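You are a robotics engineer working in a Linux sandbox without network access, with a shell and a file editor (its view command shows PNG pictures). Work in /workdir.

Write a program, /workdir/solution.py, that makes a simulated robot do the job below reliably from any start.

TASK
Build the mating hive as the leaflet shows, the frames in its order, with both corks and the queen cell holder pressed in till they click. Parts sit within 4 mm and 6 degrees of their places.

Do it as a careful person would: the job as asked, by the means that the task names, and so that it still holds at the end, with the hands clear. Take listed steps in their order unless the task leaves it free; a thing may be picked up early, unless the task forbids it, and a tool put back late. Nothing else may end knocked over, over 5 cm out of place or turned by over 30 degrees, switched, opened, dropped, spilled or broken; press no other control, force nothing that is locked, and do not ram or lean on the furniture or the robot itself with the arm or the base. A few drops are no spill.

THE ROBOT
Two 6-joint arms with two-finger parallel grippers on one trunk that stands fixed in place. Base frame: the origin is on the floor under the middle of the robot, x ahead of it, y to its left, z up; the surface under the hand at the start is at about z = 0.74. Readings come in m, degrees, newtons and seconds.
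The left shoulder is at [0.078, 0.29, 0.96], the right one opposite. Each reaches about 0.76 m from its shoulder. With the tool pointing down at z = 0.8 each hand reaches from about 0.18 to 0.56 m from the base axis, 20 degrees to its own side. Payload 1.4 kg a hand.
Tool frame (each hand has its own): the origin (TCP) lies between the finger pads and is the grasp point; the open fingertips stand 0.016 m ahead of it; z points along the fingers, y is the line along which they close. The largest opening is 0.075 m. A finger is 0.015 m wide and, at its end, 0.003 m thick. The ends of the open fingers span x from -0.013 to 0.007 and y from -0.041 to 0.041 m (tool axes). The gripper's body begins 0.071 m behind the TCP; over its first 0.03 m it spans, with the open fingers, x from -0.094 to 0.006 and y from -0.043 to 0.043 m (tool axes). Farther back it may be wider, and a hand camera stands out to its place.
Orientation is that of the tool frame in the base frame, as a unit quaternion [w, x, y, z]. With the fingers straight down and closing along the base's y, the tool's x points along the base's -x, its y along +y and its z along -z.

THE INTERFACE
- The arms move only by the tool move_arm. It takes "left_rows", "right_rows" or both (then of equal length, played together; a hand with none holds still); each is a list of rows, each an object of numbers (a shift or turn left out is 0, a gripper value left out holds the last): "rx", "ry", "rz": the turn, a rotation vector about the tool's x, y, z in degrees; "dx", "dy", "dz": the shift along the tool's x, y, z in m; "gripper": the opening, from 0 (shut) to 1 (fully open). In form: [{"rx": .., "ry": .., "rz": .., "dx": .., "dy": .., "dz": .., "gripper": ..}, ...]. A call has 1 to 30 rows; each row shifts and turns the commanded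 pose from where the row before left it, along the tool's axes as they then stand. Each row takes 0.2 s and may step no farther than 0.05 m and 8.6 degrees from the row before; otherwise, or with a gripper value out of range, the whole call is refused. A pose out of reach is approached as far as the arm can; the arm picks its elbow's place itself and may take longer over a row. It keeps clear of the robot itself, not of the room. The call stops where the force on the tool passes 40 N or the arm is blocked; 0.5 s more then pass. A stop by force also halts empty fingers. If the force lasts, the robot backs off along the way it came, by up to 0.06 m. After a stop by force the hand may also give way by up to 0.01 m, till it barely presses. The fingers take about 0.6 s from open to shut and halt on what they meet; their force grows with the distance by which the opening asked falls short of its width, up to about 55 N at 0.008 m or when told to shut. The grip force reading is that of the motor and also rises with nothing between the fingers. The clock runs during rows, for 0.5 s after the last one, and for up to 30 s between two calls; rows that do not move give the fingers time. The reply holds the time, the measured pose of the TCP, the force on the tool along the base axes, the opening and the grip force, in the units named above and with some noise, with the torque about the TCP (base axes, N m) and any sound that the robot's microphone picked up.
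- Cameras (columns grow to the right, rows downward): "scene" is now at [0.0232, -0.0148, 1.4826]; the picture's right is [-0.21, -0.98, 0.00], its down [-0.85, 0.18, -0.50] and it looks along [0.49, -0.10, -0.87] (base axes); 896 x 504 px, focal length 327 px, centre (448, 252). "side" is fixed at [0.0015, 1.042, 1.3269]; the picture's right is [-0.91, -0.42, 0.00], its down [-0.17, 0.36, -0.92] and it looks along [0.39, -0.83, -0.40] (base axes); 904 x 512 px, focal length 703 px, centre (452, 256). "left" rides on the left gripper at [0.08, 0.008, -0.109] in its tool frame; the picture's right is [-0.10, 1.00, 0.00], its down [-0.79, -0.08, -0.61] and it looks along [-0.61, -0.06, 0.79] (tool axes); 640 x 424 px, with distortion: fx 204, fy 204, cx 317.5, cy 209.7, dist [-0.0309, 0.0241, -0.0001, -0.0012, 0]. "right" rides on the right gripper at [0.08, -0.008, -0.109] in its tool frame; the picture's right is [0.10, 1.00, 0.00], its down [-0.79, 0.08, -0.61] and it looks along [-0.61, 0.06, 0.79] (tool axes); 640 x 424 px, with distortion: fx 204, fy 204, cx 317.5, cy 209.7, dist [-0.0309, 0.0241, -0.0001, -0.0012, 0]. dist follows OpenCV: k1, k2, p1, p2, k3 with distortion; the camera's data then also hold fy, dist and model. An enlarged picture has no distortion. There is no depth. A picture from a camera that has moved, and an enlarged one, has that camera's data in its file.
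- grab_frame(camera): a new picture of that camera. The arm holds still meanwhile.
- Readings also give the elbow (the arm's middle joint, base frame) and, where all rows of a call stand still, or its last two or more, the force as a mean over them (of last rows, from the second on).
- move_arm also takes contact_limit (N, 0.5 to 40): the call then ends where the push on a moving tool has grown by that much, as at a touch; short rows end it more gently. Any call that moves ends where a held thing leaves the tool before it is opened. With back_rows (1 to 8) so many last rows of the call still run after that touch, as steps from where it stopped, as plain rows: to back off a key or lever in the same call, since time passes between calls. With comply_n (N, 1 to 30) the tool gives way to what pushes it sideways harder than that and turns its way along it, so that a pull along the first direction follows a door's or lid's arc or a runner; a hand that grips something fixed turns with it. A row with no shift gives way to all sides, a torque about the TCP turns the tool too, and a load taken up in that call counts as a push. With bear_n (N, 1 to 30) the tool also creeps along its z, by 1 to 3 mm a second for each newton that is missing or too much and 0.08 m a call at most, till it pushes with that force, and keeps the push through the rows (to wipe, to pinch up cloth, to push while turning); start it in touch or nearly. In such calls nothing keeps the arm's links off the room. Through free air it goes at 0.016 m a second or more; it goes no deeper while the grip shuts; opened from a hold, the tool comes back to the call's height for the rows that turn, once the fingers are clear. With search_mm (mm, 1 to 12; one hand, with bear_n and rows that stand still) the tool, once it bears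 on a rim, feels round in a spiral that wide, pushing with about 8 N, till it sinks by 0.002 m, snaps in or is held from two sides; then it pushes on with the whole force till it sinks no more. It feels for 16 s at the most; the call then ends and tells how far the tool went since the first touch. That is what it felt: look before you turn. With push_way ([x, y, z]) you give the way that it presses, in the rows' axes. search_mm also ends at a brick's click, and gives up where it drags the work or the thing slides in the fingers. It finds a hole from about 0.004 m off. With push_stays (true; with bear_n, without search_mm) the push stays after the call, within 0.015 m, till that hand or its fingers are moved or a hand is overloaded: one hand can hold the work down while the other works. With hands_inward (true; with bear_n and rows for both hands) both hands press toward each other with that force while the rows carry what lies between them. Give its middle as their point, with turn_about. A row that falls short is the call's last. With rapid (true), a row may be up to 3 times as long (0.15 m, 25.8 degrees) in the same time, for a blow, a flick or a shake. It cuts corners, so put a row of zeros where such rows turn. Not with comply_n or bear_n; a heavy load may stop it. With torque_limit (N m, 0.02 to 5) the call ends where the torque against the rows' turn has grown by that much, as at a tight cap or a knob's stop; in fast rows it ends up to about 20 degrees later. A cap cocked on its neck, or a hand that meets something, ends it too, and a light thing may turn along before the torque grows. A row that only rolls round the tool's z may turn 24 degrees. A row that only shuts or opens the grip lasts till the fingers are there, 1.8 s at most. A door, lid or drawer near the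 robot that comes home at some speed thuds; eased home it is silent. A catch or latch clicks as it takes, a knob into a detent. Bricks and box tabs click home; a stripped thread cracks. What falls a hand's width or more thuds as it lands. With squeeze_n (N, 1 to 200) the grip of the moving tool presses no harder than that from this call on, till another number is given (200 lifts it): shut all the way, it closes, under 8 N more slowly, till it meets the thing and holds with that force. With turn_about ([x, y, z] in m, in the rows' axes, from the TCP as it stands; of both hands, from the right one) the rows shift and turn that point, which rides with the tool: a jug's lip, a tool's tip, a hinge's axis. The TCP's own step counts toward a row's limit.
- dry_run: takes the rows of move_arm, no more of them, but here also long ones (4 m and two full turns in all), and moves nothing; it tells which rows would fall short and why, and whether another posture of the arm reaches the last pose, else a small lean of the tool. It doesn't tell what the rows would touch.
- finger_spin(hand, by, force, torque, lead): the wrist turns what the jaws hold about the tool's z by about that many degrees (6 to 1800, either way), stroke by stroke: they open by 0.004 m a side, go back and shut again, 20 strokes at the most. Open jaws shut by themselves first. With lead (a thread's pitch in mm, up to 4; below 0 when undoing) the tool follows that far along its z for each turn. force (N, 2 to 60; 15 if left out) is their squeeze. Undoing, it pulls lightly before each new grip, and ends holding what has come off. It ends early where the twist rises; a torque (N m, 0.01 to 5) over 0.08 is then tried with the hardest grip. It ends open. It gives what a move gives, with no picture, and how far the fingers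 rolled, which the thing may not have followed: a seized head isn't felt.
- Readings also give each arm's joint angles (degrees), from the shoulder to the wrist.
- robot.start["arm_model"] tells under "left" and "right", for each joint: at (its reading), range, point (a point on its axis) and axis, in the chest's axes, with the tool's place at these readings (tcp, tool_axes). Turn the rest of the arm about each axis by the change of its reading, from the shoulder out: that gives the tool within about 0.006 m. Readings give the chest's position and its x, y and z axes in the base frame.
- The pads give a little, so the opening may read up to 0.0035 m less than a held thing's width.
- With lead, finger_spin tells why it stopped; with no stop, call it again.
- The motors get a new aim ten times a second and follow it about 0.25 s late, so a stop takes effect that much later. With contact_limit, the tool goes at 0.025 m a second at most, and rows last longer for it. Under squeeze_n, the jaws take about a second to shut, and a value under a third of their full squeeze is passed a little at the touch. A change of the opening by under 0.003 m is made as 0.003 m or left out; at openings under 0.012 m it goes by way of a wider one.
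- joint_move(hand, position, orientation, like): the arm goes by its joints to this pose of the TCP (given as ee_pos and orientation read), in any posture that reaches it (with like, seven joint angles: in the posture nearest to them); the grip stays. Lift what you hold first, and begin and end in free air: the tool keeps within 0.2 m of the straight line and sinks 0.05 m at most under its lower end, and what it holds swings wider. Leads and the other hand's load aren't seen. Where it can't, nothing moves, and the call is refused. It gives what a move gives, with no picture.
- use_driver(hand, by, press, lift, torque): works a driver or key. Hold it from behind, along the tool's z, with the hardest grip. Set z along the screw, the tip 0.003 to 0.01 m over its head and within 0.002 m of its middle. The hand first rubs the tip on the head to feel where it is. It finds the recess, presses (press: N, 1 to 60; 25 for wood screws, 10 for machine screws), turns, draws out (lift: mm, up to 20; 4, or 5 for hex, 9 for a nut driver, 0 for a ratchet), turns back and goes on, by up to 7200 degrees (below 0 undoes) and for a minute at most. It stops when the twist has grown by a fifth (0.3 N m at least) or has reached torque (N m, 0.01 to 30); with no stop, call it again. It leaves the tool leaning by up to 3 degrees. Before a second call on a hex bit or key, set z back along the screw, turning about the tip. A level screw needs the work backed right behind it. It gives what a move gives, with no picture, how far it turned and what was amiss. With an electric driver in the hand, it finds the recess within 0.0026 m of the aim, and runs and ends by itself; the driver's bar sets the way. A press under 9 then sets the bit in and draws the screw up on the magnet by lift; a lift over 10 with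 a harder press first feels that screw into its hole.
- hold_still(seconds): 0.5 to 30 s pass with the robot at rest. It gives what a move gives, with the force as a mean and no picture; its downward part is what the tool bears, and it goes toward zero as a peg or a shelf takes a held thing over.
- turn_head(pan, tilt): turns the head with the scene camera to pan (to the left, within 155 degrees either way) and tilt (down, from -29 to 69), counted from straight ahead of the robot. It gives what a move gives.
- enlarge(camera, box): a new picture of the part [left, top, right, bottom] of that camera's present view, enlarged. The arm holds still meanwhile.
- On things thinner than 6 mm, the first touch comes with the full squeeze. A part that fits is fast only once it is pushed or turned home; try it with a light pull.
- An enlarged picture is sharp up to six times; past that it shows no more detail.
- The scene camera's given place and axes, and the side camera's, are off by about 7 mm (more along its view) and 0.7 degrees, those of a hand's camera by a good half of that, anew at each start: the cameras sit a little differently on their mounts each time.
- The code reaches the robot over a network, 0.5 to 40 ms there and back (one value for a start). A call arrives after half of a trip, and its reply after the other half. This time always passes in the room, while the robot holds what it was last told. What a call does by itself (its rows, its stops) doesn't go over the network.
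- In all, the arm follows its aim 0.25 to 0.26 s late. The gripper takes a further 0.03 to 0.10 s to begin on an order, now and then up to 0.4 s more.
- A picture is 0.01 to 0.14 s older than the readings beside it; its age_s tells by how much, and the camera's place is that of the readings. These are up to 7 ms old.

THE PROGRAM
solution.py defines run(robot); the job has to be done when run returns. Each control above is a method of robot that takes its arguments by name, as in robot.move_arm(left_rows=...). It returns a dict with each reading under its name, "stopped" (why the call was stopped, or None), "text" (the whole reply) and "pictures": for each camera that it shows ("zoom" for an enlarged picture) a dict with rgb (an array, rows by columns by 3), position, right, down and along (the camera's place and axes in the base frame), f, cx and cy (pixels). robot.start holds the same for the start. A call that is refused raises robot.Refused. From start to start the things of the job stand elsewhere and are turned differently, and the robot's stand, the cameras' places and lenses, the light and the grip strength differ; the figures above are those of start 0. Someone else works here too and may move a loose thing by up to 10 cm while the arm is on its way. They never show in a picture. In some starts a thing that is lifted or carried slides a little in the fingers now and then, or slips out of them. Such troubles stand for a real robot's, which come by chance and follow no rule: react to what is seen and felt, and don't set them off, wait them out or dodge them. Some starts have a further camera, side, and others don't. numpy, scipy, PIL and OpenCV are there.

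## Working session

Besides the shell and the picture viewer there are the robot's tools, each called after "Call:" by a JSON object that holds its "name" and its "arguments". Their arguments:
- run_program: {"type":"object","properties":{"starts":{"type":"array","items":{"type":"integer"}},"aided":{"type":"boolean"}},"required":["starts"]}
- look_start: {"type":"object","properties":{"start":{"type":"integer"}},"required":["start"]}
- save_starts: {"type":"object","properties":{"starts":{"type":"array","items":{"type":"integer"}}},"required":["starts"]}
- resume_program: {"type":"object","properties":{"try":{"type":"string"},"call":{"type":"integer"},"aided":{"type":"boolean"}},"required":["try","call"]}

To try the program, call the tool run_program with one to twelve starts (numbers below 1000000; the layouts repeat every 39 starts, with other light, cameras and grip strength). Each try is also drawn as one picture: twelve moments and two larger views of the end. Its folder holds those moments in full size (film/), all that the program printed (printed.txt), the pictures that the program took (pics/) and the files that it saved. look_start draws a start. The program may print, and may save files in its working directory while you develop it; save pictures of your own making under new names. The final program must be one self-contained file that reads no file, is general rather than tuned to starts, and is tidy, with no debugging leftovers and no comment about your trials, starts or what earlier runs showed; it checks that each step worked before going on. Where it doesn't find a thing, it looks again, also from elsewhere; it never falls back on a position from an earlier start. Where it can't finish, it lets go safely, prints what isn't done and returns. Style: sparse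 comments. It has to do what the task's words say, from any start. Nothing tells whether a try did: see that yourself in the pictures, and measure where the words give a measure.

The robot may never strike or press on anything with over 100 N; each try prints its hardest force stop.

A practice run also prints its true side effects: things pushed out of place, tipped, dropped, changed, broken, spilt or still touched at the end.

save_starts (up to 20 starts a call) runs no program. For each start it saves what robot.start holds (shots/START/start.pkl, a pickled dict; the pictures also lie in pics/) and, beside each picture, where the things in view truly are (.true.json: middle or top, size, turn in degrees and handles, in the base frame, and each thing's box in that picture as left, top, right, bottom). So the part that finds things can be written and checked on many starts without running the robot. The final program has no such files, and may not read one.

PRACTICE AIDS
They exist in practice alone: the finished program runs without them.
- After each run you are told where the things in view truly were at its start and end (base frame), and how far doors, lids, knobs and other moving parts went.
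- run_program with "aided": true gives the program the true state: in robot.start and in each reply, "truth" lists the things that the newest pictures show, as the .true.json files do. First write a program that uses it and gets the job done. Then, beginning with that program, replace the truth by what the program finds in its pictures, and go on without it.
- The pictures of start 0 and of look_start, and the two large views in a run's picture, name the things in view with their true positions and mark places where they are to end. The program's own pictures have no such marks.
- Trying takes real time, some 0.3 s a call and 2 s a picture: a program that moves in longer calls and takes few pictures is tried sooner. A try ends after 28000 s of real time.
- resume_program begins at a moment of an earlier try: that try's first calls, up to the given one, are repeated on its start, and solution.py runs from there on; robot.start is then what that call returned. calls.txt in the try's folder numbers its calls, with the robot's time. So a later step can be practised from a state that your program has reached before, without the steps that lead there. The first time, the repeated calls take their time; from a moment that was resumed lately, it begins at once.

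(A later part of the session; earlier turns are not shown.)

```bash
cd /workdir; cat src/j_job.py
```

```text
# ---------------------------------------------------------------- moving and looking

class Hands:
    """The two arms in the world of things."""

    def __init__(self, robot):
        self.robot, self.world, self.tried = robot, World(), collections.Counter()
        self.attempt, self.head, self.homes, self.stale = None, None, {}, False
        self.arms = [Arm(robot, hand) for hand in HANDS]
        self.arms[0].other, self.arms[1].other = self.arms[::-1]

    def room(self, but=()):
        return self.world.room([arm.load for arm in self.arms] + list(but))

    def go(self, arm, q, shake=0.0):
        other = arm.other
        nodes = route(arm, self.room(), arm.q, q, arm.width, arm.carried(), balls(other, other.q, other.width, other.carried()))
        arm.follow(nodes[1:], shake)

    def reach(self, arm, T, shake=0.0):
        q, spare = arm.solve(T)
        if spare[0] < -4:
            raise Snag('out of reach of the %s arm' % arm.hand)
        self.go(arm, q[0], shake)

    def park(self, arm):
        if arm.load is None and np.abs(arm.q - PARKED).max() > 5:
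            self.go(arm, PARKED)

    def overview(self, pan=-8, tilt=57):
        for arm in self.arms:
            self.park(arm)
        self.robot.turn_head(pan=pan, tilt=tilt)
        view = mosaic([self.robot.enlarge(camera='scene', box=[left, top, left + 304, top + 171])['pictures']['zoom']
                       for top in (84, 249) for left in (0, 296, 592)])
        view.T, self.head = view.told @ self.world.level, view.told
        return view

    def review(self):
        self.world.review(self.overview())
        self.stale = False

    def oversee(self, arm):
        """Sets the hive right against a load that hides it from the hand, by a look from the head."""
        world, hive, part = self.world, self.world['hive'], arm.load
        view = enlarged(self.robot, 'scene', self.head, np.vstack([hive.corners, part.corners]))
        view.T = view.told @ world.level
        for k in (1, 3):
            load, *kin = seen = [Thing(t.name, t.shape, t.T) for t in [part] + world.family(hive)]
            unknowns = [Unknown(kin, hive.centre, leeway((3, 3, 0), (0, 0, 1))),
                        Unknown([load], load.centre, leeway((4 * k, 4 * k, 0.7), (0.15, 0.15, 1.2 * k)))]
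            shares = fit([view], seen, gripper(arm.T, arm.width), unknowns, 700, tries=3)
            if shares.pop(load)[0] > 0.55 and merit_of(shares) > 0.45:
                return world.move(hive, upright(part.T @ inv(load.T) @ kin[0].T, hive.T[2, 3]))

    def vantage(self, arm, part, T):
        """A pose well clear of everything, from which the hand sees a part that it is to grip at T."""
        back, up = np.array(list(itertools.product((45, 60, 80, 105), (0, 20, 45, 75, 110)))).T
        Ts = np.array([shifted(T @ at(0, 0, -b), Z * u * MM) for b, u in zip(back, up)])
        q, spare = arm.solve(Ts)
        room, other = self.room(), arm.other
        near = apart(*balls(arm, q, arm.width), *balls(other, other.q, other.width, other.carried()))
        cost = (np.hypot(back, up) + 100 * ~self.room([part]).shows(eyes_of(Ts), T[:3, 3]) + 80 * ~room.clear(arm, q, arm.width, 3)
                + 200 * ~room.clear(arm, q, arm.width, 2) + 80 * (near < 0.02) + 20 * (7 - spare).clip(0) + 1000 * (spare < 1))
        return Ts[cost.argmin()] if cost.min() < 500 else T @ at(0, 0, -STAND_OFF)

    @staticmethod
    def focus(arm, part, T):
        corners = np.vstack([part.corners, carry(T, part.shape.corners)])
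        tips = carry(arm.T, np.array([(0, 40, 16), (0, -40, 16), (20, 0, 50)]) * MM)
        return np.vstack([corners[(corners - arm.T[:3, 3]) @ arm.T[:3, 0] > -0.04], tips])

    def look(self, arm, pts, target=None, ways=None):
        """Looks at some points and corrects the arms, the load and the things. Returns how well each thing fits."""
        view, world, other = arm.picture(pts), self.world, arm.other
        own, others = arm.body(), other.body()
        fixed = [t for t in world.known([arm.load, other.load]) if t.name != 'leaflet']
        near = [t for t in fixed if np.linalg.norm(t.centre - pts.mean(0)) < t.shape.radius + 0.5 * np.linalg.norm(np.ptp(pts, axis=0)) + 0.2]
        scene = Scene(view, near + own + others + [world['leaflet'], world.platform])
        before = [(t, t.T) for t in fixed + own + others]
        eye, surprise = scene.seek(near, [view] + own, arm.T[:3, 3], arm.ways(arm.q), 200)
        unknowns = [eye] + [Unknown(world.family(b), b.centre, slack(b) / 2) for b in near if b.base is None and b is not target]
        if target is not None and target is other.load:
            unknowns.append(scene.seek([target], others, other.T[:3, 3], np.hstack([other.ways(other.q), leeway(3, 1)]))[0])
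        elif target is not None:
            for u in unknowns:
                u.leave(target)
            ways = slack(target) if ways is None else ways
            kin = [t for t in world.family(target) if t not in own] if target.base is None else [target]
            scene.seek(kin, kin, target.centre, ways)
            unknowns.append(Unknown(kin, target.centre, ways / 2))
        shares = scene.match(near + [target] * (target is not None and target not in near), unknowns, wide=False)

        # A big correction that rests on one thing alone rather tells that this thing has been moved.
        support = [sum(share * n for t, (share, n) in shares.items() if (t.base or t) is base) for base in near]
        if gap(arm.T, own[2].T)[0] > 0.013 and surprise ** 2 * eye.x @ eye.x > 25 and max(support) > 0.8 * sum(support):
            shares, surprise, self.stale = {t: (0, n) for t, (_, n) in shares.items()}, 1.4, True
        if merit_of(shares) < 0.25 and shares.get(target, [0])[0] < 0.4:
            view.T, eye.doubt = arm.T @ arm.eye, eye.ways @ eye.ways.T
            for thing, T in before:
                thing.T = T
        arm.doubt = arm.doubt * surprise ** 2
        if arm.load is not None and arm.load.sure:
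            shares.update(self.find_load(arm, scene, own[2].T))
        if target is not None and target is other.load:
            other.learn(other.q, others[2].T, unknowns[-1].doubt)
        arm.learn(arm.q, own[2].T, eye.doubt)
        arm.update()
        other.update()
        return shares

    @staticmethod
    def find_load(arm, scene, tool):
        """Finds how the load sits in the fingers, and searches more widely if it seems to have slid or swung."""
        part = arm.load
        G = squared(part.name, arm.G, arm.hold)

        def fitted(slip):
            part.T = tool @ slip @ inv(G)
            ways = leeway((1.5, 0.4, 1.5), (0.7, 3, 0.7), tool) if part.name in PRESSED else leeway((3, 0.4, 3), (0.7, 4, 0.7), tool)
            ways = np.hstack([ways, leeway(0, (0, 0, 3 * (part.name in ROUND)), part.T)])
            shares = scene.match([part], [scene.seek([part], [part], tool[:3, 3], ways, 700)[0]], 700, False)
            return merit_of(shares), part.T, shares

        best = fitted(np.eye(4))
        if part.name not in PRESSED and (best[0] < 0.45 or gap(inv(best[1]) @ tool, G)[0] > 2.5 * MM):
            slips = [at(x * s, 0, z * s) for x, z in ((5, 0), (0, 5)) for s in BOTH]
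            swung = best[0] < 0.45 and (part.name in WEIGHT or arm.source[0] and arm.source[0].name == 'hive')
            slips += [at(0, 0, 8) @ turn(Y, a * s) @ at(0, 0, -8) for a in (15, 30, 45, 60) for s in BOTH if swung]
            rival = max(map(fitted, slips), key=lambda r: r[0])
            best = rival if rival[0] > max(best[0] + 0.02, 0.5) else best
        part.T, arm.G = best[1], inv(best[1]) @ tool
        return best[2]

    def calibrate(self, arm):
        self.park(arm.other)
        x, side = self.world['hive'].T[0, 3], SIDE[arm.hand]
        down = turn(Y, 180)
        arm.grip(0.075)
        for k, T in enumerate((pose((0.5 * x + 0.09, 0.2 * side, 1.0), down),
                               pose((x - 0.12, -0.08 + 0.2 * side, 0.98), turn(Z, -45 * side) @ turn(Y, -15) @ down),
                               pose((x - 0.1, -0.08 + 0.16 * side, 0.97), turn(Z, 10 * side) @ turn(Y, -25) @ down))):
            self.reach(arm, T)
            if k == 0:
                arm.find_fingers()
            self.look(arm, carry(arm.T, [(0.08, 0.3, 0.2), (0.08, -0.3, 0.2), (0, 0, 0.016)]))


# ---------------------------------------------------------------- taking and setting

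# The crown board goes down between the posts one corner after the other: height over the posts, roll, pitch and offsets.
CORNER_BY_CORNER = ((4, 0, 0, 0, 0), (10, 4.9, 2, 3, 3), (2.75, 4.9, 2, 3, 3), (2.75, 4.9, 2, 3, -3), (-0.75, 0, 2, 3, -2.5),
                    (-0.75, 0, 2, -3.5, 3), (-3.75, 4.9, 1.45, -3, 2.5), (-3.75, 4.9, 1.45, -3, -3), (-8.5, 0, 0.8, -2, -2), (-12, 0, 0, 0, 0))

# The other way round in which a part looks much the same from afar.
TWINS = {'cork': at(0, 0, 20.8) @ turn(X, 180), 'vent wall': turn(Z, 180), 'entrance wall': turn(Z, 180)}


class Handler(Hands):
    def see_part(self, arm, part, least, first=False):
        """Corrects a part's pose by sight. Boards are seen edge-on from close by, so only the first look tells how they are turned."""
        ways = slack(part)
        if not first and part.name in BOARDS:
            ways = ways[:, ~ways[3:].any(0)]
        share, n = self.look(arm, self.focus(arm, part, part.T), part, ways)[part]
        if first and share < 0.9 and part is not arm.other.load:
            slide(arm.view, part, self.world.known([part]) + arm.body(), ways)
        if first and part.name in TWINS and part.base is None and part is not arm.other.load:
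            twin = Thing(part.name, part.shape, part.T @ TWINS[part.name])
            hiders = self.world.known([part]) + arm.body()
            other, m = fit([arm.view], [twin], hiders, [Unknown([twin], twin.centre, ways)], tries=2)[twin]
            if (other - 0.5) * m > (share - 0.5) * n + 10 * part.T[2, 2] and abs(part.T[2, 2]) > 0.95:
                part.T, share, n = twin.T, other, m
        if share < least and n >= 20 or not part.sure and share < 0.55:
            part.sure = part is arm.other.load
            raise Snag('the %s is not where it was' % part.name)
        part.sure = True

    def sight(self, arm, part, hold):
        """Brings the open hand near a part and looks. Tells whether the part lies as it was thought to."""
        before, arm.opening, self.attempt = part.T, hold.opening, (arm, part.name, hold.G)
        arm.grip(hold.opening)
        self.reach(arm, self.vantage(arm, part, part.T @ hold.A))
        plain = part.name in ('roof', 'crown board') and len(arm.mishaps[part.name]) < 2
        self.see_part(arm, part, 0.65 if plain else 0.45, True)
        shift, angle = gap(before @ hold.G, part.T @ hold.G)
        return shift < 6 * MM and angle < 6

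    def close_on(self, arm, part, hold):
        """Brings the open fingers round a part by sight and shuts them. Returns the tool's pose in the part's frame."""
        def wanted(back=0):
            return part.T @ hold.A @ at(0, 0, -back)

        self.reach(arm, wanted(STAND_OFF), 0.5)
        self.see_part(arm, part, 0.3)
        room = min((hold.opening - hold.width) / 2, 7 * MM)
        if abs((inv(wanted()) @ arm.T)[1, 3]) > 0.4 * room or room < 4 * MM:
            arm.glide(wanted(0.8 * STAND_OFF), shake=0.5)
            self.see_part(arm, part, 0.3)
        for _ in range(3):
            arm.glide(wanted())
            self.see_part(arm, part, 0.2)
            if gap(arm.T, wanted())[0] < 2.5 * MM or arm.force[2] > 20:
                break
        if gap(arm.T, wanted())[0] > (4 if part.name in PRESSED else 6) * MM:
            raise Snag('the fingers do not get round the %s' % part.name)
        G = inv(part.T) @ arm.T
        arm.grip(*np.arange(hold.opening - 8 * MM, hold.width + 6 * MM, -8 * MM), hold.width + 2 * MM, hold.width - 3 * MM, 0, 0)
        return G

    def take(self, arm, part, hold):
        G = hold.G @ inv(hold.A) @ self.close_on(arm, part, hold)
        if not -5 * MM < arm.width - hold.width < 4 * MM:
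            raise Snag('the fingers missed the %s' % part.name)
        arm.load, arm.G, arm.hold, arm.clicked, arm.bias = part, squared(part.name, G, hold), hold, False, 0.0

    def see_load(self, arm, T=None, target=None, ways=None):
        """Checks by sight that the load is still held as planned. Tells whether the thing that it is to go to is in its place."""
        part = arm.load
        shares = self.look(arm, self.focus(arm, part, part.T if T is None else T), target, ways)
        share, n = shares[part]
        if share < 0.25 and n >= 30 and arm.width < arm.hold.width - 2 * MM:
            arm.lost = True
            raise Snag('the %s is not in the hand' % part.name)
        shift, angle = gap(arm.G, arm.hold.G)
        if shift > 7 * MM or angle > 8 and part.name not in ROUND:
            arm.hold = Holds(squared(part.name, arm.G, arm.hold), arm.hold.width, arm.hold.opening, 0)
            raise Snag('the %s has slid in the fingers' % part.name)
        kin = {t: shares[t] for t in self.world.family(target) if t in shares} if target else {}
        return sum(n for _, n in kin.values()) < 40 or merit_of(kin) > 0.3

    def pick(self, arm, part, hold):
        way = way_out(part)
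        self.take(arm, part, hold)
        arm.source, part.base = (part.base, part.T), None
        arm.glide(shifted(arm.T, way[-1]))
        self.see_load(arm)

    def let_go(self, arm):
        hold = arm.hold
        arm.glide(arm.T)
        arm.load, arm.opening = None, hold.opening
        arm.grip(hold.width + 2 * MM, hold.opening)
        arm.back_off()

    def hand_over(self, arm, plan):
        part, taker = arm.load, plan.taker
        self.reach(arm, plan.S @ arm.G)
        self.see_load(arm)
        self.sight(taker, part, plan.take)
        self.take(taker, part, plan.take)
        taker.source = arm.source
        self.let_go(arm)
        self.park(arm)
        self.see_load(taker)

    def lower(self, arm, S):
        part = arm.load
        arm.glide(shifted(S, 0.006 * Z) @ arm.G)
        arm.glide(shifted(S, -0.004 * Z) @ arm.G, 0.002)
        self.let_go(arm)
        part.T, part.sure = S, False

    def set_down(self, arm, S):
        part = arm.load
        self.reach(arm, shifted(S, 0.03 * Z) @ arm.G)
        self.see_load(arm, S)
        self.lower(arm, S)
        part.sure = self.look(arm, self.focus(arm, part, S), part)[part][0] > 0.55

    def insert(self, arm, parent, local, seat):
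        """Brings the load over its place, feels it into its guides and lowers it to local, from where it settles on its seat."""
        part = arm.load
        name, gate = part.name, GATE.get(part.name, DEPTH[part.name])
        lean, sink = 1.2 * ('slide' in name), 11 if name == 'roof' else 8 if name in PRESSED else 6

        def place(height=0.0, x=0.0, y=0.0):
            return parent.T @ local @ at(x + arm.bias, y, height)

        def see():
            if not self.see_load(arm, place(), parent):
                raise Snag('the hive is not where it was')
            if name == 'roof' and np.abs(part.off(place())).max() < 70:
                self.oversee(arm)

        def above():
            heights = part.off(place())[:, 2]
            return heights.mean() - 0.4 if name in PRESSED else heights.max()

        def follow(path):
            arm.play(list(arm.solve(np.array(path) @ arm.G)[0]))

        def wiggle(heights, size, lean):
            twist = np.degrees((size - 2) * MM / max(part.shape.radius, 0.06))
            path = [place(h, size * np.sin(k * 0.41), lean + size * np.sin(k * np.pi / 3)) @ turn(Z, twist * np.sin(k * 0.7))
                    for k, h in enumerate(heights)]
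            follow(path + [place(heights[-1], 0, lean)])

        def tilt_in(s):
            stops = [place(gate + h, s * x, s * y) @ turn(X, s * roll) @ turn(Y, -s * pitch) for h, roll, pitch, x, y in CORNER_BY_CORNER]
            follow([blend(a, b, k / 4) for a, b in zip(stops, stops[1:]) for k in (1, 2, 3, 4)])

        # The feeder is thick and goes down next to the posts, so it keeps away from them at first.
        clear = 4 * np.sign(inv(local)[1, 3]) if name == 'feeder' else 0
        hovers = [place(DEPTH[name] + h, 0, clear - 8 * lean) @ arm.G for h in (25, 17, 10)] + [shifted(place(), way_in(name)[-1]) @ arm.G]
        spare = arm.solve(hovers)[1].clip(max=7)
        if spare.max() < 2:
            raise Snag('the place of the %s is out of reach' % name)
        hover = hovers[spare.argmax()]
        for T in [shifted(hover, (-0.13, 0, 0.01))] * (name == 'roof') + [hover]:
            self.reach(arm, T, 0.4)
            see()
        arm.source = self.world['hive'], place()
        if gate < DEPTH[name]:
            arm.glide(place(DEPTH[name] + 6, 0, clear) @ arm.G)
        if clear:
            arm.glide(place(gate + 16, 0, clear) @ arm.G)
        for attempt in range(6 if name in BOARDS else 4):
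            for _ in range(3):
                arm.glide(place(gate + 4, 0, -2 * lean) @ arm.G, shake=0.5)
                see()
                if above() > gate + 16:
                    raise Snag('the %s is caught on its way in' % name)
                if np.abs(part.off(place(gate + 4, 0, -2 * lean))[:, :2]).max() < 2:
                    break
            if name == 'crown board' and attempt % 2 == 0:
                tilt_in((1 - attempt) * -np.sign(arm.G[0, 3]))
            else:
                wiggle(np.maximum(gate + 3 - np.arange(22 + 6 * min(attempt, 2)), gate - sink), 2.0 + 0.9 * min(attempt, 3), lean)
            see()
            if above() < gate - 2 or arm.clicked and name in PRESSED:
                break

            # A board that has landed on one end is too far out on that side.
            drop = -(inv(place()) @ part.T)[2, 0] * 2 * part.shape.high[0] / MM
            if name in BOARDS and abs(drop) > 1.5:
                arm.bias = np.clip(arm.bias + np.sign(drop) * (3 if attempt < 3 else 2), -8, 8)
        else:
            raise Snag('the %s does not go in' % name)

        # A roof that is set on one eave first draws that eave up to the posts, so that the other one clears them.
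        snug = 3 * np.sign(local[2, 1].round(2))
        for attempt in range(8 * (name not in PRESSED)):
            goal = max(above() - 25, -4)
            arm.glide(place(goal, 0, snug) @ arm.G, 0.005)
            if above() < 2.5:
                break
            if goal < 0 or above() > goal + 6:
                see()
                if above() < 2.5 + attempt * (goal < 0):
                    break
                wiggle([max(above() - 6, -4)] * 15, 2, 0)
        self.let_go(arm)
        part.T = parent.T @ seat @ inv(place()) @ part.T
        self.confirm(arm, part, lambda: parent.T @ seat)

    def press(self, part, place):
        """Presses on a part that sits in its hole with the shut fingertips, till it clicks."""
        planner = Planner(self.arms, self.room([part]), part.name, [place], [0.03 * Z], None)
        plan = cheapest(planner.direct(arm, pushes(part.name)) for arm in self.arms)
        if not np.isfinite(plan.cost):
            raise Snag('no way to press the %s' % part.name)
        arm = plan.chain
        self.park(arm.other)
        self.reach(arm, shifted(place, 0.035 * Z) @ plan.hold.G)
        arm.grip(0)
        arm.clicked, arm.opening = False, 0
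        for height in (0.015, 0.006):
            self.see_part(arm, part, 0.2)
            arm.glide(pose(part.T[:3, 3] + height * Z, place) @ plan.hold.G, shake=0.5)
        arm.bear(30)
        arm.glide(shifted(arm.T, 0.03 * Z))
        self.see_part(arm, part, 0.2)
        self.tried[part] += 1
        part.home = arm.clicked or self.tried[part] > 1 and np.linalg.norm((part.T - place)[:3, 3]) < 2 * MM

    def confirm(self, arm, part, place):
        """Checks by sight that a part which was let go sits at its place."""
        doubt = 2 + np.abs(part.off(place())).max() / 3
        side, trust = (0.7, 0.85) if part.name in BOARDS else (doubt / 2, 0.6)
        part.T, part.base = blend(part.T, place(), trust), self.world['hive']
        lean, least = (2.5, 0.72) if part.name == 'roof' else (1, 0.3)
        share, n = self.look(arm, self.focus(arm, part, place()), part, leeway((side, side, doubt), (lean, lean, 0.5)))[part]
        if n >= 20 and (share < least or share > 0.55 and astray(part, place()) > 4):
            part.sure = share > 0.55
            raise Snag('the %s does not sit at its place' % part.name)
        if arm.clicked or part.name not in PRESSED:
            part.T, part.home = place(), True
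```

```bash
cd /workdir; cat src/k_build.py; cat z_debug.py
```

```text
# ---------------------------------------------------------------- getting at things

def beside(thing, part):
    return np.linalg.norm(carry(thing.T, outline(thing.name)) - part.centre, axis=1).min() < 0.1


class Fetcher(Handler):
    def planner(self, part, place, step=None):
        room = self.world.room([part], step) if step else self.room([part])
        return Planner(self.arms, room, part.name, landings(part.name, place), way_in(part.name), self.world.top())

    def outlook(self, spots, weight):
        """The arm and pose from which the hand's camera sees the most of some weighted spots, and those that it sees."""
        room, options = self.room(), []
        for arm in self.arms:
            aims = spots[RNG.choice(len(spots), 600, p=weight / weight.sum())]
            Ts = np.array([tool_pose(aim, RNG.normal(0, 0.35, 3) - Z, RNG.normal(0, 1, 3)) @ at(-50, 0, -RNG.uniform(90, 230)) for aim in aims])
            q, spare = arm.solve(Ts)
            Ts, q = Ts[spare > 8], q[spare > 8]
            for T in Ts[room.clear(arm, q, arm.width, 3)][:80]:
                eye = eyes_of(T[None])[0]
                x, y, z = ((spots - eye) @ T[:3, :3]).T
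                seen = (-0.5 * z < x) & (x < 0.2 * z) & (np.abs(y) < 0.6 * z) & (z < 0.42) & (eye[2] - spots[:, 2] > 0.7 * z)
                seen[seen] = room.shows(eye, spots[seen])
                options.append((weight @ seen, arm, T, seen))
        if not any(o[0] for o in options):
            raise Snag('no place to look from')
        return max(options, key=lambda o: o[0])[1:]

    def scan(self, names):
        """Looks from close by for parts that are missing or doubtful. A doubtful find counts once a second look agrees with it."""
        world, hints = self.world, []
        spots, weight = world.nooks(np.array(self.robot.start['pictures']['scene']['position']))
        for _ in range(12):
            for thing in world.known():
                if thing.name in names and not thing.sure and thing.base is None and not any(np.linalg.norm(thing.centre - p) < 0.02 for p in hints):
                    weight += 50 * np.exp(-np.sum((spots - thing.centre)[:, :2] ** 2, 1) / 0.03 ** 2)
                    world.things.remove(thing)
                    hints.append(thing.centre)
            if not set(names) & set(world.missing()):
                return
            arm, T, seen = self.outlook(spots, weight)
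            self.park(arm.other)
            self.reach(arm, T)
            self.look(arm, np.vstack([spots[seen], spots[seen] + 0.03 * Z, arm.T[:3, 3]]))
            world.search(arm.view, arm.body(), fallen=True, least=0.65)
            weight[seen] *= 0.02

    def fetch(self, part, plan):
        """Takes a part in whatever way it can be had and sets it down where there is room."""
        def square():
            return any(abs(arm.width / MM + 0.8 - spot[2]) < 1.5 for spot in SPOTS[part.name])

        arm = plan.chain
        G = self.close_on(arm, part, plan.hold)
        width = arm.width
        if not square():
            arm.glide(shifted(arm.T, 0.007 * Z), shake=0.3)
        if arm.width < 1.5 * MM or not square() and width - arm.width > MM:
            raise Snag('the fingers have no sound hold of the %s' % part.name)
        arm.load, arm.G, arm.hold = part, G, Holds(G, arm.width, max(plan.hold.opening, arm.width + 0.01), 0)
        arm.source, arm.clicked, part.sure = (None, part.T), False, False
        arm.glide(shifted(arm.T, 0.03 * Z))
        self.reach(arm, shifted(plan.S, 0.03 * Z) @ G)
        self.look(arm, carry(arm.T, [(0.06, 0.12, 0.06), (0.06, -0.12, 0.06), (0, 0, 0)]))
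        self.lower(arm, shifted(plan.S, 0.002 * Z))
        self.scan([part.name])

    def shove(self, thing, hardship, gain, site=None):
        """Drags or pushes a thing over the table, if that makes it less hard to deal with."""
        plan = Slider(self.arms, self.world, thing).best(hardship, gain, -0.03 * X if site is None else (site - thing.T)[:3, 3])
        if not np.isfinite(plan.cost):
            return False
        arm, hold, first = plan.chain, plan.hold, thing.T
        self.park(arm.other)
        if not self.sight(arm, thing, hold):
            return True
        if plan.kind == 'drag':
            self.close_on(arm, thing, hold)
            end = shifted(plan.end, 3 * MM * Z)
            arm.glide(shifted(arm.T, 3 * MM * Z))
            arm.glide(end, 0.005)
            arm.glide(shifted(end, ((end - arm.T)[:3, 3] * (0.8, 0.8, 0)).clip(-0.01, 0.01)), 0.004)
            arm.glide(shifted(arm.T, -2 * MM * Z))
            arm.grip(hold.width + 2 * MM, hold.opening)
        else:
            back = -0.01 * unit((plan.end - first @ hold.A)[:3, 3])
            self.reach(arm, shifted(thing.T @ hold.A, back + 0.02 * Z))
            self.see_part(arm, thing, 0.3)
            arm.glide(shifted(thing.T @ hold.A, back))
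            arm.glide(thing.T @ inv(first) @ plan.end, 0.004)
            arm.glide(shifted(arm.T, back + 0.01 * Z))
        self.world.move(thing, plan.S)
        arm.back_off()
        self.review()
        return True

    def cramped(self, part):
        return sum(map(len, self.planner(part, part.T).picks(part.T, [0.03 * Z], rough_grips(part.name)).values())) < 30

    def set_aside(self, part, step):
        """Brings a loose part to a spot where it is easy to take, also at a later step. Tells whether there was a way."""
        place = self.world.place(dict(STEPS)[part.name])
        planner = self.planner(part, place)
        every = grips(part.name) if part.name not in SMALL else rough_grips(part.name, True) if self.cramped(part) else rough_grips(part.name)
        picks = planner.picks(part.T, [0.03 * Z], every)
        plan = planner.aside(picks, part.T, self.planner(part, place, step))
        if not np.isfinite(plan.cost):
            return False
        self.park(plan.chain.other)
        if self.sight(plan.chain, part, plan.hold):
            if part.name in SMALL:
                self.fetch(part, plan)
            else:
                self.pick(plan.chain, part, plan.hold)
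                self.set_down(plan.chain, plan.S)
        return True

    def blockers(self, part):
        """The loose parts without which a part would be much easier to take."""
        def least(*but):
            picks = Planner(self.arms, self.room([part, *but]), part.name, [], [], None).picks(part.T, [0.03 * Z])
            return min([h.cost[0] for h in picks.values() if len(h)] + [6])

        now = least()
        return [t for t in self.world.known([part, self.world['roof']])
                if now > 3 and t.name in DEPTH and t.base is None and beside(t, part) and least(t) < now - 2.5]

    def free(self, part, place, step=None):
        """Does something to make a part easier to take. Tells whether there was anything to do."""
        if any(self.set_aside(other, step and other.name) for other in self.blockers(part)):
            return True
        if part.name in SMALL and self.set_aside(part, step):
            return True
        planner = self.planner(part, place)
        hardship = functools.partial(planner.hardship, holds=planner.ends() if part.name == 'roof' else None)
        return part.base is None and (self.shove(part, hardship, 1) or step is None and self.make_room(part, place))

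    def shift(self, thing, hardship, gain, site=None):
        """Moves a thing so that it is less hard to deal with, but no farther from where it stood than is allowed, or than a site."""
        def bounded(S):
            return hardship(S) + [1000 * (shift > limit or angle > 20) for shift, angle in (gap(T, thing.stood) for T in S)]

        limit = 0.046 if site is None else max(0.046, gap(site, thing.stood)[0] + 0.005)
        return self.shove(thing, bounded, gain, site)

    def shift_to(self, thing, site):
        ends = 0.14 * np.outer(BOTH, Y if thing.name == 'rack' else X)
        return self.shift(thing, lambda S: np.linalg.norm(placed(S, ends) - carry(site, ends), axis=(1, 2)) / MM, 12, site)

    def make_room(self, part, place):
        """Moves a thing that stands too close to a part: a little, or else for a while."""
        world, options = self.world, []
        for thing, far in itertools.product(world.known([part]), (0.041, 0.07, 0.095)):
            if thing.name in (HANDLES if far < 0.05 else FITTINGS) and beside(thing, part):
                now = thing.T
                sites = np.array([shifted(thing.stood @ turn(Z, yaw), far * turn(Z, way)[:3, 0]) for way in range(0, 360, 30) for yaw in (-16, -8, 0, 8, 16)])
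                risk = Slider(self.arms, world, thing).risk(sites) + [gap(site, now)[1] / 10 for site in sites]
                for k in np.flatnonzero(risk < risk.min() + 9 + 100 * (far - 0.04)):
                    world.move(thing, sites[k])
                    ease = sum(np.exp(-h.cost / 3).sum() for h in self.planner(part, place).picks(part.T, [], rough_grips(part.name)).values())
                    options += [(risk[k] / 3 + 50 * far - np.log(ease), thing, sites[k])] if ease else []
                world.move(thing, now)
        self.homes = self.homes or {t: t.stood for t in world.known() if t.name in FITTINGS}
        return any(self.shift_to(thing, site) for _, thing, site in sorted(options, key=lambda o: o[0])[:4])

    def put_back(self):
        """Drags the things that had to make room back to where they stood."""
        for thing in 3 * [t for t in self.world.known() if t.name in FITTINGS]:
            thing.stood = self.homes.get(thing, thing.stood)
            shift, angle = gap(thing.T, thing.stood)
            if shift > 0.044 or angle > 24:
                self.shift_to(thing, thing.stood)

    def easy(self, part, place):
        x, y, z = carry(inv(self.world['hive'].T) @ part.T, outline(part.name)).T / MM
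        if np.any((np.abs(x) < 152) & (np.abs(y) < 68) & (z > 20)):
            return False
        planner = self.planner(part, place, part.name)
        picks = planner.picks(part.T, way_out(part))
        return sum(np.sum(h.cost < 4) for h in picks.values()) > 3 and np.isfinite(planner.plan(picks).cost)

    def sort_out(self, up_to=1.0):
        """Moves the small parts that won't be easy to take when their turn comes. Returns those that stay hard."""
        stuck = []
        for name, local in {name: local for name, local in STEPS if name in SMALL}.items():
            place = self.world.place(local)
            for _ in range(4):
                hard = [t for t in self.world.known() if t.name == name and t.centre[0] < up_to and not self.easy(t, place)]
                self.tried['sort', name] += bool(hard)
                if self.tried['sort', name] > 7 or not any(self.free(part, place, name) for part in hard):
                    stuck += hard
                    break
        return stuck

    def prepare(self):
        """Sees to it that the parts and their places can be got at, before the walls stand in the way."""
        world, x = self.world, self.world['hive'].stood[0, 3]
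        self.scan(list(DEPTH))
        behind = [t for t in world.known() if t.name in SMALL and t.centre[0] > x + 0.09 and beside(world['hive'], t)]
        if x > 0.552 or any(map(self.cramped, behind)) or any(t.centre[0] > x for t in self.sort_out()):
            world.site = shifted(world['hive'].stood, -0.042 * X)
            self.sort_out(x)
            for _ in range(4):
                if not self.shift_to(world['hive'], world.site):
                    break
            world.site = None
            self.sort_out()


# ---------------------------------------------------------------- the work

class Builder(Fetcher):
    def begin(self):
        world = self.world
        for arm in self.arms:
            arm.glide(shifted(arm.T, Z * max(0, 1.0 - arm.T[2, 3])))
        for pan, tilt in ((-8, 57), (-16, 53), (2, 53)):
            view = self.overview(pan, tilt)
            world.survey(view)
            if all(world[name] for name in ('hive', 'stand', 'rack', 'roof', 'crown board')):
                break
        if not world['hive']:
            raise Snag('the hive is not to be seen')
        world.search(view)
        for arm in self.arms:
            self.calibrate(arm)

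    def advance(self, part, parent, local):
        """Brings a part to its place, or some way towards it."""
        planner, seen = self.planner(part, parent.T @ local), parent.T
        arm = next((a for a in self.arms if a.load is part), None)
        there = part.base is self.world['hive'] and np.linalg.norm((part.T - parent.T @ local)[:2, 3]) < 4 * MM
        if there and part.name in PRESSED and part.T[2, 2] > 0.98:
            return self.press(part, parent.T @ local)
        plan = planner.plan(planner.picks(part.T, way_out(part)) if arm is None else {arm: arm.held()}, self.tried['detour', part])
        if arm is None and part.name not in SMALL and plan.cost > 14:
            plan = cheapest([plan, planner.plan(planner.picks(part.T, way_out(part), rough_grips(part.name)))])
        if arm is None and part.name == 'roof' and part.base is None and 14 < plan.cost < np.inf and self.tried[part] < 2:
            self.tried[part] += 1
            if self.free(part, parent.T @ local):
                return
        if not np.isfinite(plan.cost):
            if arm is not None:
                return self.put_aside(arm)
            if any(planner.ends().values()):
                done = self.free(part, parent.T @ local)
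            else:
                done = self.shift(self.world['hive'], lambda S: planner.hardship(S @ inv(self.world['hive'].T) @ parent.T @ local), 1)
            if not done:
                raise Snag('no way to get at the %s' % part.name)
            return
        if arm is None:
            arm = plan.chain
            self.park(arm.other)
            if not self.sight(arm, part, plan.hold):
                return
            part.home = there and any(astray(part, T) < 2.5 for T in alike(part.name, parent.T @ local))
            if part.home:
                return
            self.pick(arm, part, plan.hold)
        while plan.kind == 'hand over':
            self.hand_over(arm, plan)
            arm, plan = plan.taker, plan.then
        if plan.kind == 'place':
            end = inv(seen) @ plan.S
            self.insert(arm, parent, end, min(alike(part.name, local), key=lambda T: gap(T, end)[1]))
        else:
            self.tried['detour', part] += 1
            self.set_down(arm, plan.S)

    def put_aside(self, arm):
        part = arm.load
        planner = self.planner(part, part.T)
        poses = [group[0].T for group in rests(part.name, True)]
        for T in poses + [part.T] if part.sure else [part.T] + poses:
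            plan = planner.aside({arm: arm.held()}, T, planner)
            if np.isfinite(plan.cost):
                self.reach(arm, shifted(plan.S, 0.03 * Z) @ arm.G)
                return self.lower(arm, plan.S)
        raise Snag('no room to put the %s down' % part.name)

    def withdraw(self, arm):
< truncated lines 286-294 >
...rm.width, arm.opening))
            arm.back_off()
        elif arm.load is not None:
            lifts = [shifted(arm.T, Z * h * MM) for h in range(0, 140, 10)]
            q, spare = arm.solve(lifts)
            done = self.room().clear(arm, q, arm.width, 1, arm.carried()) | (np.r_[spare[1:], -9] < 0)
            if done.argmax():
                arm.glide(lifts[done.argmax()], 0.005)

    def recover(self):
        """Clears the hands away and takes stock."""
        for arm in sorted(self.arms, key=lambda a: a.load is not None):
            self.withdraw(arm)
            self.park(arm)
        holder = next((a for a in self.arms if a.load), None)
        if holder and holder.load.name in SMALL:
            self.tried['held', holder.load] += 1
            holder.load.sure &= self.tried['held', holder.load] % 4 > 0
        if holder and not holder.load.sure:
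            self.put_aside(holder)
        elif holder:
            if self.see_load(holder, None, self.world['hive']) and not self.stale:
                return
            self.go(holder, PARKED)
        self.review()

    def persist(self, action, *args):
        reason = None
        for _ in range(8):
            try:
                if reason:
                    self.recover()
                return action(*args)
            except (Snag, self.robot.Refused) as snag:
                reason = snag
                if self.attempt:
                    arm, name, G = self.attempt
                    arm.mishaps[name].append(G)
                self.attempt = None
        raise Snag(reason)

    def step(self, name, local):
        world, hive = self.world, self.world['hive']
        world.due = name, local
        parent, spot = world[PARENT.get(name, 'hive')], carry(hive.T @ local, 0 * Z)
        if parent is not hive:
            local = inv(dict(STEPS)[parent.name]) @ local
            if parent.name == 'crown board' and parent.T[:3, 0] @ hive.T[:3, 0] < 0:
                local = turn(Z, 180) @ local
        for _ in range(12):
            if self.stale:
                self.recover()
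            if not any(a.load for a in self.arms) and not any(t.name == name and not t.home and (t.sure or t.base) for t in world.known()):
                self.scan([name])
            parts = [a.load for a in self.arms if a.load] or [t for t in world.known() if t.name == name and not t.home]
            if not parts:
                raise Snag('the %s is not to be seen' % name)
            part = min(parts, key=lambda t: np.linalg.norm(t.centre - spot) + (t.base is not hive and not t.sure) + (name in BOARDS and t.T[2, 2] < 0.9))
            self.advance(part, parent, local)
            if part.home:
                return
        raise Snag('the %s does not come within reach' % name)

    def finish(self):
        """Lets go of what is still held and takes the hands away."""
        for arm in sorted(self.arms, key=lambda a: a.load is not None):
            with contextlib.suppress(Snag, self.robot.Refused):
                if arm.load is not None:
                    self.withdraw(arm)
                if arm.load is not None:
                    self.put_aside(arm)
                self.park(arm)

    def build(self):
        left = list(STEPS)
        try:
            self.begin()
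            with contextlib.suppress(Snag):
                self.persist(self.prepare)
            while left:
                self.persist(self.step, *left[0])
                left.pop(0)
            self.persist(self.put_back)
        except (Snag, self.robot.Refused) as snag:
            print('Stopped: %s. Not in place: %s.' % (snag, ', '.join(name for name, _ in left) or 'a thing that had to make room'))
        self.finish()


def run(robot):
    Builder(robot).build()


# ======== dev only
import pickle, time, os, sys, traceback
from PIL import Image
np.set_printoptions(precision=1, suppress=True, linewidth=200)
LOG = open('log.txt', 'w'); T00 = time.time()
class Spy:
    def __init__(s, robot): s.r = robot; s.n = 0; s.start = robot.start; s.Refused = robot.Refused; s.last = robot.start
    def __getattr__(s, k):
        def f(**kw):
            if time.time() - T00 > CAP: raise TimeoutError
            s.n += 1
            try: r = getattr(s.r, k)(**kw)
            except s.Refused as e: log('SNAG REFUSED', k, str(e)[:200]); raise
            if 'clock' in r and k not in ('enlarge', 'grab_frame'): s.last = r
            if r.get('truth'): s.truth = r['truth']
            if r.get('stopped'): log('STOPPED', r['stopped'])
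            t = r.get('text', '')
            if 'bear_n' in kw: log('BEAR', {k: v for k, v in kw.items() if 'rows' not in k}, [ln[:400] for ln in t.split('\n') if not ln.startswith(('left_', 'right_', 'chest', 'head', 'clock'))])
            else:
                for ln in t.split('\n'):
                    if any(w in ln.lower() for w in ('sound', 'click', 'thud', 'heard', 'short', 'crack')): log('TEXT', ln[:200])
            return r
        return f
def log(*a): print('%4d' % SPY.n, *a, file=LOG, flush=True)
def draw(v, things, hiders=(), most=1500):
    im = v.rgb.copy()
    e = Edges(v, things, hiders, 4, most)
    if len(e.uv):
        f, s = e.match(np.zeros(len(e.uv)), 2)
        for (u, w), ok in zip(np.round(e.uv).astype(int), (np.abs(f) < 1.6) & (s > 0.15)):
            im[w:w + 2, u:u + 2] = (0, 255, 255) if ok else (255, 0, 255)
    return im
def d6(A, B):
    D = inv(A) @ B
    return np.r_[D[:3, 3] * 1e3, np.degrees(rotvec(D))]
def w6(A, B): return np.r_[(B - A)[:3, 3] * 1e3, np.degrees(rotvec(B @ inv(A)))]
def wrap(cls, name, before=None, after=None):
    f = getattr(cls, name)
    def g(*a, **k):
        try: c = before(*a, **k) if before else None
        except Exception as e: log('DEBUGERR', name, repr(e)); c = None
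        r = f(*a, **k)
        try:
            if after: after(c, r, *a, **k)
        except Exception as e: log('DEBUGERR', name, repr(e))
        return r
    setattr(cls, name, g)
def _pic(c, r, arm, *a, **k): arm.lastview = r
wrap(Arm, 'picture', after=_pic)
TN = {'feeder': 'frame feeder', 'dark frame': 'dark comb frame', 'wax frame': 'wax sheet frame', 'dummy': 'dummy board', 'roof': 'hive roof'}
def truth_line(b, ts):
    out = ''
    tr = SPY.truth['things'] if isinstance(SPY.truth, dict) else SPY.truth
    for t in ts:
        if t is None: continue
        c = [(np.linalg.norm(np.array(e['centre']) - t.centre), e) for e in tr if 'centre' in e and TN.get(t.name, t.name) == e.get('name')]
        if c:
            d, e = min(c, key=lambda x: x[0]); out += ' T:%s%s' % (t.name[:4], ((t.centre - e['centre']) * 1e3).round())
    return out
def _b(b, arm, pts, target=None, *a, **k): return arm.T, arm.G, target and target.T, time.process_time(), state(b), (arm.hand, pts, target and b.world.things.index(target), a, k)
def _a(c, r, b, arm, pts, target=None, *a, **k):
    sh = r; held = r.get(arm.load, (0, 0))
    s = 'look %s f%d arm%s m%.2f' % (arm.hand[0], arm.lastview.f, w6(c[0], arm.T), merit_of(sh) if sh else -1)
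    if target is not None: s += ' | %s %.2f/%d %s' % (target.name, *sh.get(target, (0, 0)), w6(c[2], target.T))
    if arm.load is not None and arm.bias: s += ' bias%+.0f' % arm.bias
    if arm.load is not None: s += ' | held %.2f/%d %s' % (*held, d6(c[1], arm.G))
    if getattr(SPY.__dict__.get('truth'), '__len__', None): s += truth_line(b, [arm.load, target])
    bad = ['%s %.2f/%d' % (t.name, *v) for t, v in sh.items() if v[0] < 0.3 and v[1] >= 40 and t is not target and t is not arm.load]
    log(s, *(['BAD'] + bad if bad else []), '%.1fs' % (time.process_time() - c[3]))
    pickle.dump(dict(st=c[4], args=c[5], after=state(b), pic={**arm.lastview.pic, 'rgb': cv2.imencode('.png', arm.lastview.rgb, [cv2.IMWRITE_PNG_COMPRESSION, 1])[1]}), open('l%04d.pkl' % SPY.n, 'wb'))
wrap(Builder, 'look', _b, _a)
wrap(View, '__init__', after=lambda c, r, v, pic: setattr(v, 'pic', {k: pic[k] for k in ('f', 'cx', 'cy', 'position', 'along', 'down')}))
_fit = fit
def fit(views, things, hiders, unknowns, *a, **k):
    r = _fit(views, things, hiders, unknowns, *a, **k)
    if sys._getframe(1).f_code.co_name == 'oversee':
        v = views[0]
        log('OVERSEE load %.2f/%d kin %.2f/%d' % (*r[things[0]], merit_of({t: r[t] for t in things[1:]}), sum(r[t][1] for t in things[1:])), [u.ways @ u.x * np.repeat([1e3, 57.3], 3) for u in unknowns])
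        Image.fromarray(draw(v, things, hiders, 700)).save('o%04d.jpg' % SPY.n, quality=85)
    return r
def _oa(c, r, b, arm):
    h = b.world['hive']; out = ''
    if getattr(SPY.__dict__.get('truth'), '__len__', None):
        tr = SPY.truth['things'] if isinstance(SPY.truth, dict) else SPY.truth
        out = [(e['name'], e.get('centre'), e.get('turn', e.get('yaw'))) for e in tr if e['name'] in ('hive roof', 'crown board') or 'base' in e['name'] or 'floor' in e['name']]
    log('  hive moved', w6(c, h.T), 'rel', (arm.load.centre - h.T[:3, 3]) * 1e3, 'yaw %.1f' % ((yaw_of(arm.load.T) - yaw_of(h.T) + 90) % 180 - 90), out)
wrap(Builder, 'oversee', lambda b, arm: b.world['hive'].T, _oa)
def _g(c, r, arm, T, *a, **k): log('  glide', arm.hand[0], 'err', w6(T, arm.T), 'F', arm.force)
wrap(Arm, 'glide', after=_g)
wrap(Arm, 'take_aim', lambda arm: (arm.T, arm.sag), lambda c, r, arm: log('  take_aim', arm.hand[0], 'moved', w6(c[0], arm.T), 'sag', c[1], '->', arm.sag))
wrap(Arm, 'grip', after=lambda c, r, arm, *w: log('  grip', arm.hand[0], np.array(w) * 1e3, '->%.1f' % (arm.width * 1e3)))
wrap(Builder, 'go', lambda *a: time.process_time(), lambda c, r, b, arm, q, *a: log('  go', arm.hand[0], q.round(0), 'qerr', arm.q - q, 'sag', arm.sag, '%.1fs' % (time.process_time() - c)))
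wrap(Arm, 'bear', lambda arm, *a, **k: arm.T, lambda c, r, arm, *a, **k: log('  bear moved', w6(c, arm.T), 'F', arm.force, 'tool z', arm.T[:3, 2], 'w %.1f' % (arm.width * 1e3)))
def note(name):
    wrap(Builder, name, lambda b, *a: log('NOTE', name, *[getattr(x, 'name', getattr(x, 'hand', '')) for x in a], *[x.centre * 1e3 for x in a if isinstance(x, Thing)], *[x for x in a if isinstance(x, list) and len(x) < 3]))
for _n in ('fetch', 'set_aside', 'shove', 'scan', 'press', 'put_aside', 'hand_over', 'set_down', 'finish', 'prepare'): note(_n)
wrap(Slider, 'best', after=lambda c, p, sl, *a: log('NOTE slide', p.kind, p.cost, p.chain and p.chain.hand, p.S is not None and w6(sl.thing.T, p.S)))
def _cf(b, arm, part, place): log('  before confirm', w6(place(), part.T)); return place
wrap(Builder, 'confirm', _cf)
def _se(c, r, w, view, *a, **k):
    log('NOTE search', [(t.name, t.centre * 1e3, t.T[2, :3], t.sure) for t in w.things if t not in c], 'missing', w.missing())
    Image.fromarray(draw(view, w.known(), most=400)).save('s%04d.jpg' % SPY.n, quality=85)
wrap(World, 'search', lambda w, *a, **k: list(w.things), _se)
def _p(c, p, pl, starts, *a):
    if np.isfinite(p.cost):
        G = p.hold.G; log('PLAN', pl.name, p.chain.hand, p.kind, '%.1f' % p.cost, carry(G, [0, 0, .008]) * 1e3, 'xyz'[np.abs(G[:3, 1]).argmax()], 'z', G[:3, 2], 'S', p.S[:3, 3] * 1e3, '%.1fs' % (time.process_time() - c))
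    else: log('PLAN', pl.name, 'NONE', [len(h) for h in starts.values()])
wrap(Planner, 'plan', lambda *a: time.process_time(), _p)
wrap(Builder, 'insert', after=lambda c, r, b, arm, *a: log('INSERTED', 'clicked' * arm.clicked))
wrap(Arm, 'find_fingers', lambda arm: arm.eye, lambda c, r, arm: log('fingers', r, d6(c, arm.eye)))
def _rv(c, r, w, view):
    log('REVIEW missing', w.missing(), [(t.name, t.centre * 1e3) for t in w.known() if t not in c or gap(c[t], t.T)[0] > 0.002])
    Image.fromarray(draw(view, w.known(), most=400)).save('r%04d.jpg' % SPY.n, quality=85)
wrap(World, 'review', lambda w, v: {t: t.T for t in w.known()}, _rv)
wrap(Builder, 'recover', lambda b: log('RECOVER'))
def _sn(s, *a):
    Exception.__init__(s, *a); log('SNAG', *a, [f.name for f in traceback.extract_stack() if f.name not in ('g', '_sn', 'persist')][-5:])
Snag.__init__ = _sn
def state(b):
    w = b.world; idx = {id(t): i for i, t in enumerate(w.things)}
    return pickle.dumps(dict(things=[{**{k: v for k, v in t.__dict__.items() if k not in ('shape', 'base')}, 'base': idx.get(id(t.base))} for t in w.things],
              platform=w.platform.T, world={k: v for k, v in w.__dict__.items() if k not in ('things', 'platform')}, builder={k: v for k, v in b.__dict__.items() if k not in ('robot', 'world', 'arms', 'tried', 'attempt', 'homes')},
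              arms=[{**{k: v for k, v in a.__dict__.items() if k not in ('robot', 'other', 'load', 'lastview', 'view', 'hold', 'source')}, 'load': idx.get(id(a.load)), 'hold': a.hold.__dict__ if a.load else None} for a in b.arms]))
def save(b, tag):
    try: pickle.dump(dict(st=state(b), lens={h: {**b.robot.start['pictures'][h]} for h in HANDS}, n=SPY.n, tag=tag), open('ck_%s.pkl' % tag, 'wb'))
    except Exception as e: log('DEBUGERR save', repr(e))
def restore(b, st):
    st = pickle.loads(st); w = b.world; w.things = []
    for d in st['things']:
        t = Thing(d['name'], SHAPES[d['name']]); t.__dict__.update(d); w.things.append(t)
    for t in w.things: t.base = None if t.base is None else w.things[t.base]
    w.platform.T = st.get('platform', np.eye(4)); w.__dict__.update(st['world']); b.__dict__.update(st['builder'])
    for a, d in zip(b.arms, st['arms']):
        a.__dict__.update(d)
        if a.load is not None: a.load = w.things[a.load]; a.hold = Holds(**a.hold)
def load(robot, st):
    robot.start = {**robot.start, 'pictures': st['lens']}
    b = Builder(robot); restore(b, st['st'])
    for a in b.arms: a.note(robot.start)
    return b
def run(robot):
    global SPY
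    skip = SKIP + PER.get(tuple(robot.start['left_ee_pos']), [])
    SPY = robot = Spy(robot)
    try:
        if CKPT:
            st = pickle.loads(CKPT); SPY.n = st['n']; b = load(robot, st); first = int(st['tag'])
        else:
            b = Builder(robot); b.begin(); first = -1; log('platform', w6(np.eye(4), b.world.platform.T), [a.shift * 1e3 for a in b.arms])
        if first < 0 and -1 not in skip:
            save(b, '-1')
            try: b.persist(b.prepare)
            except Snag as e: log('SKIPPED prepare', e)
        for k, (name, local) in enumerate(STEPS):
            if k < first or k > LAST or k in skip: continue
            save(b, '%02d' % k); log('STEP', k, name, 'real %.0fs clock %.0f' % (time.time() - T00, SPY.last['clock']))
            try: b.persist(b.step, name, local)
            except Snag as e:
                if any(a.load for a in b.arms) or 'wall' in name or 'crown' in name: raise
                log('SKIPPED', name, e); print('SKIPPED', name)
        save(b, '%02d' % (LAST + 1))
        b.persist(b.put_back)
    except Exception as e:
        log('FAILED', traceback.format_exc()[-900:]); save(b, 'fail'); print('FAILED', repr(e)[:200])
    if time.time() - T00 < CAP: b.finish()
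    log('END real %.0fs' % (time.time() - T00), [(t.name, t.centre * 1e3) for t in b.world.known() if t.name in ('hive', 'roof')])
```

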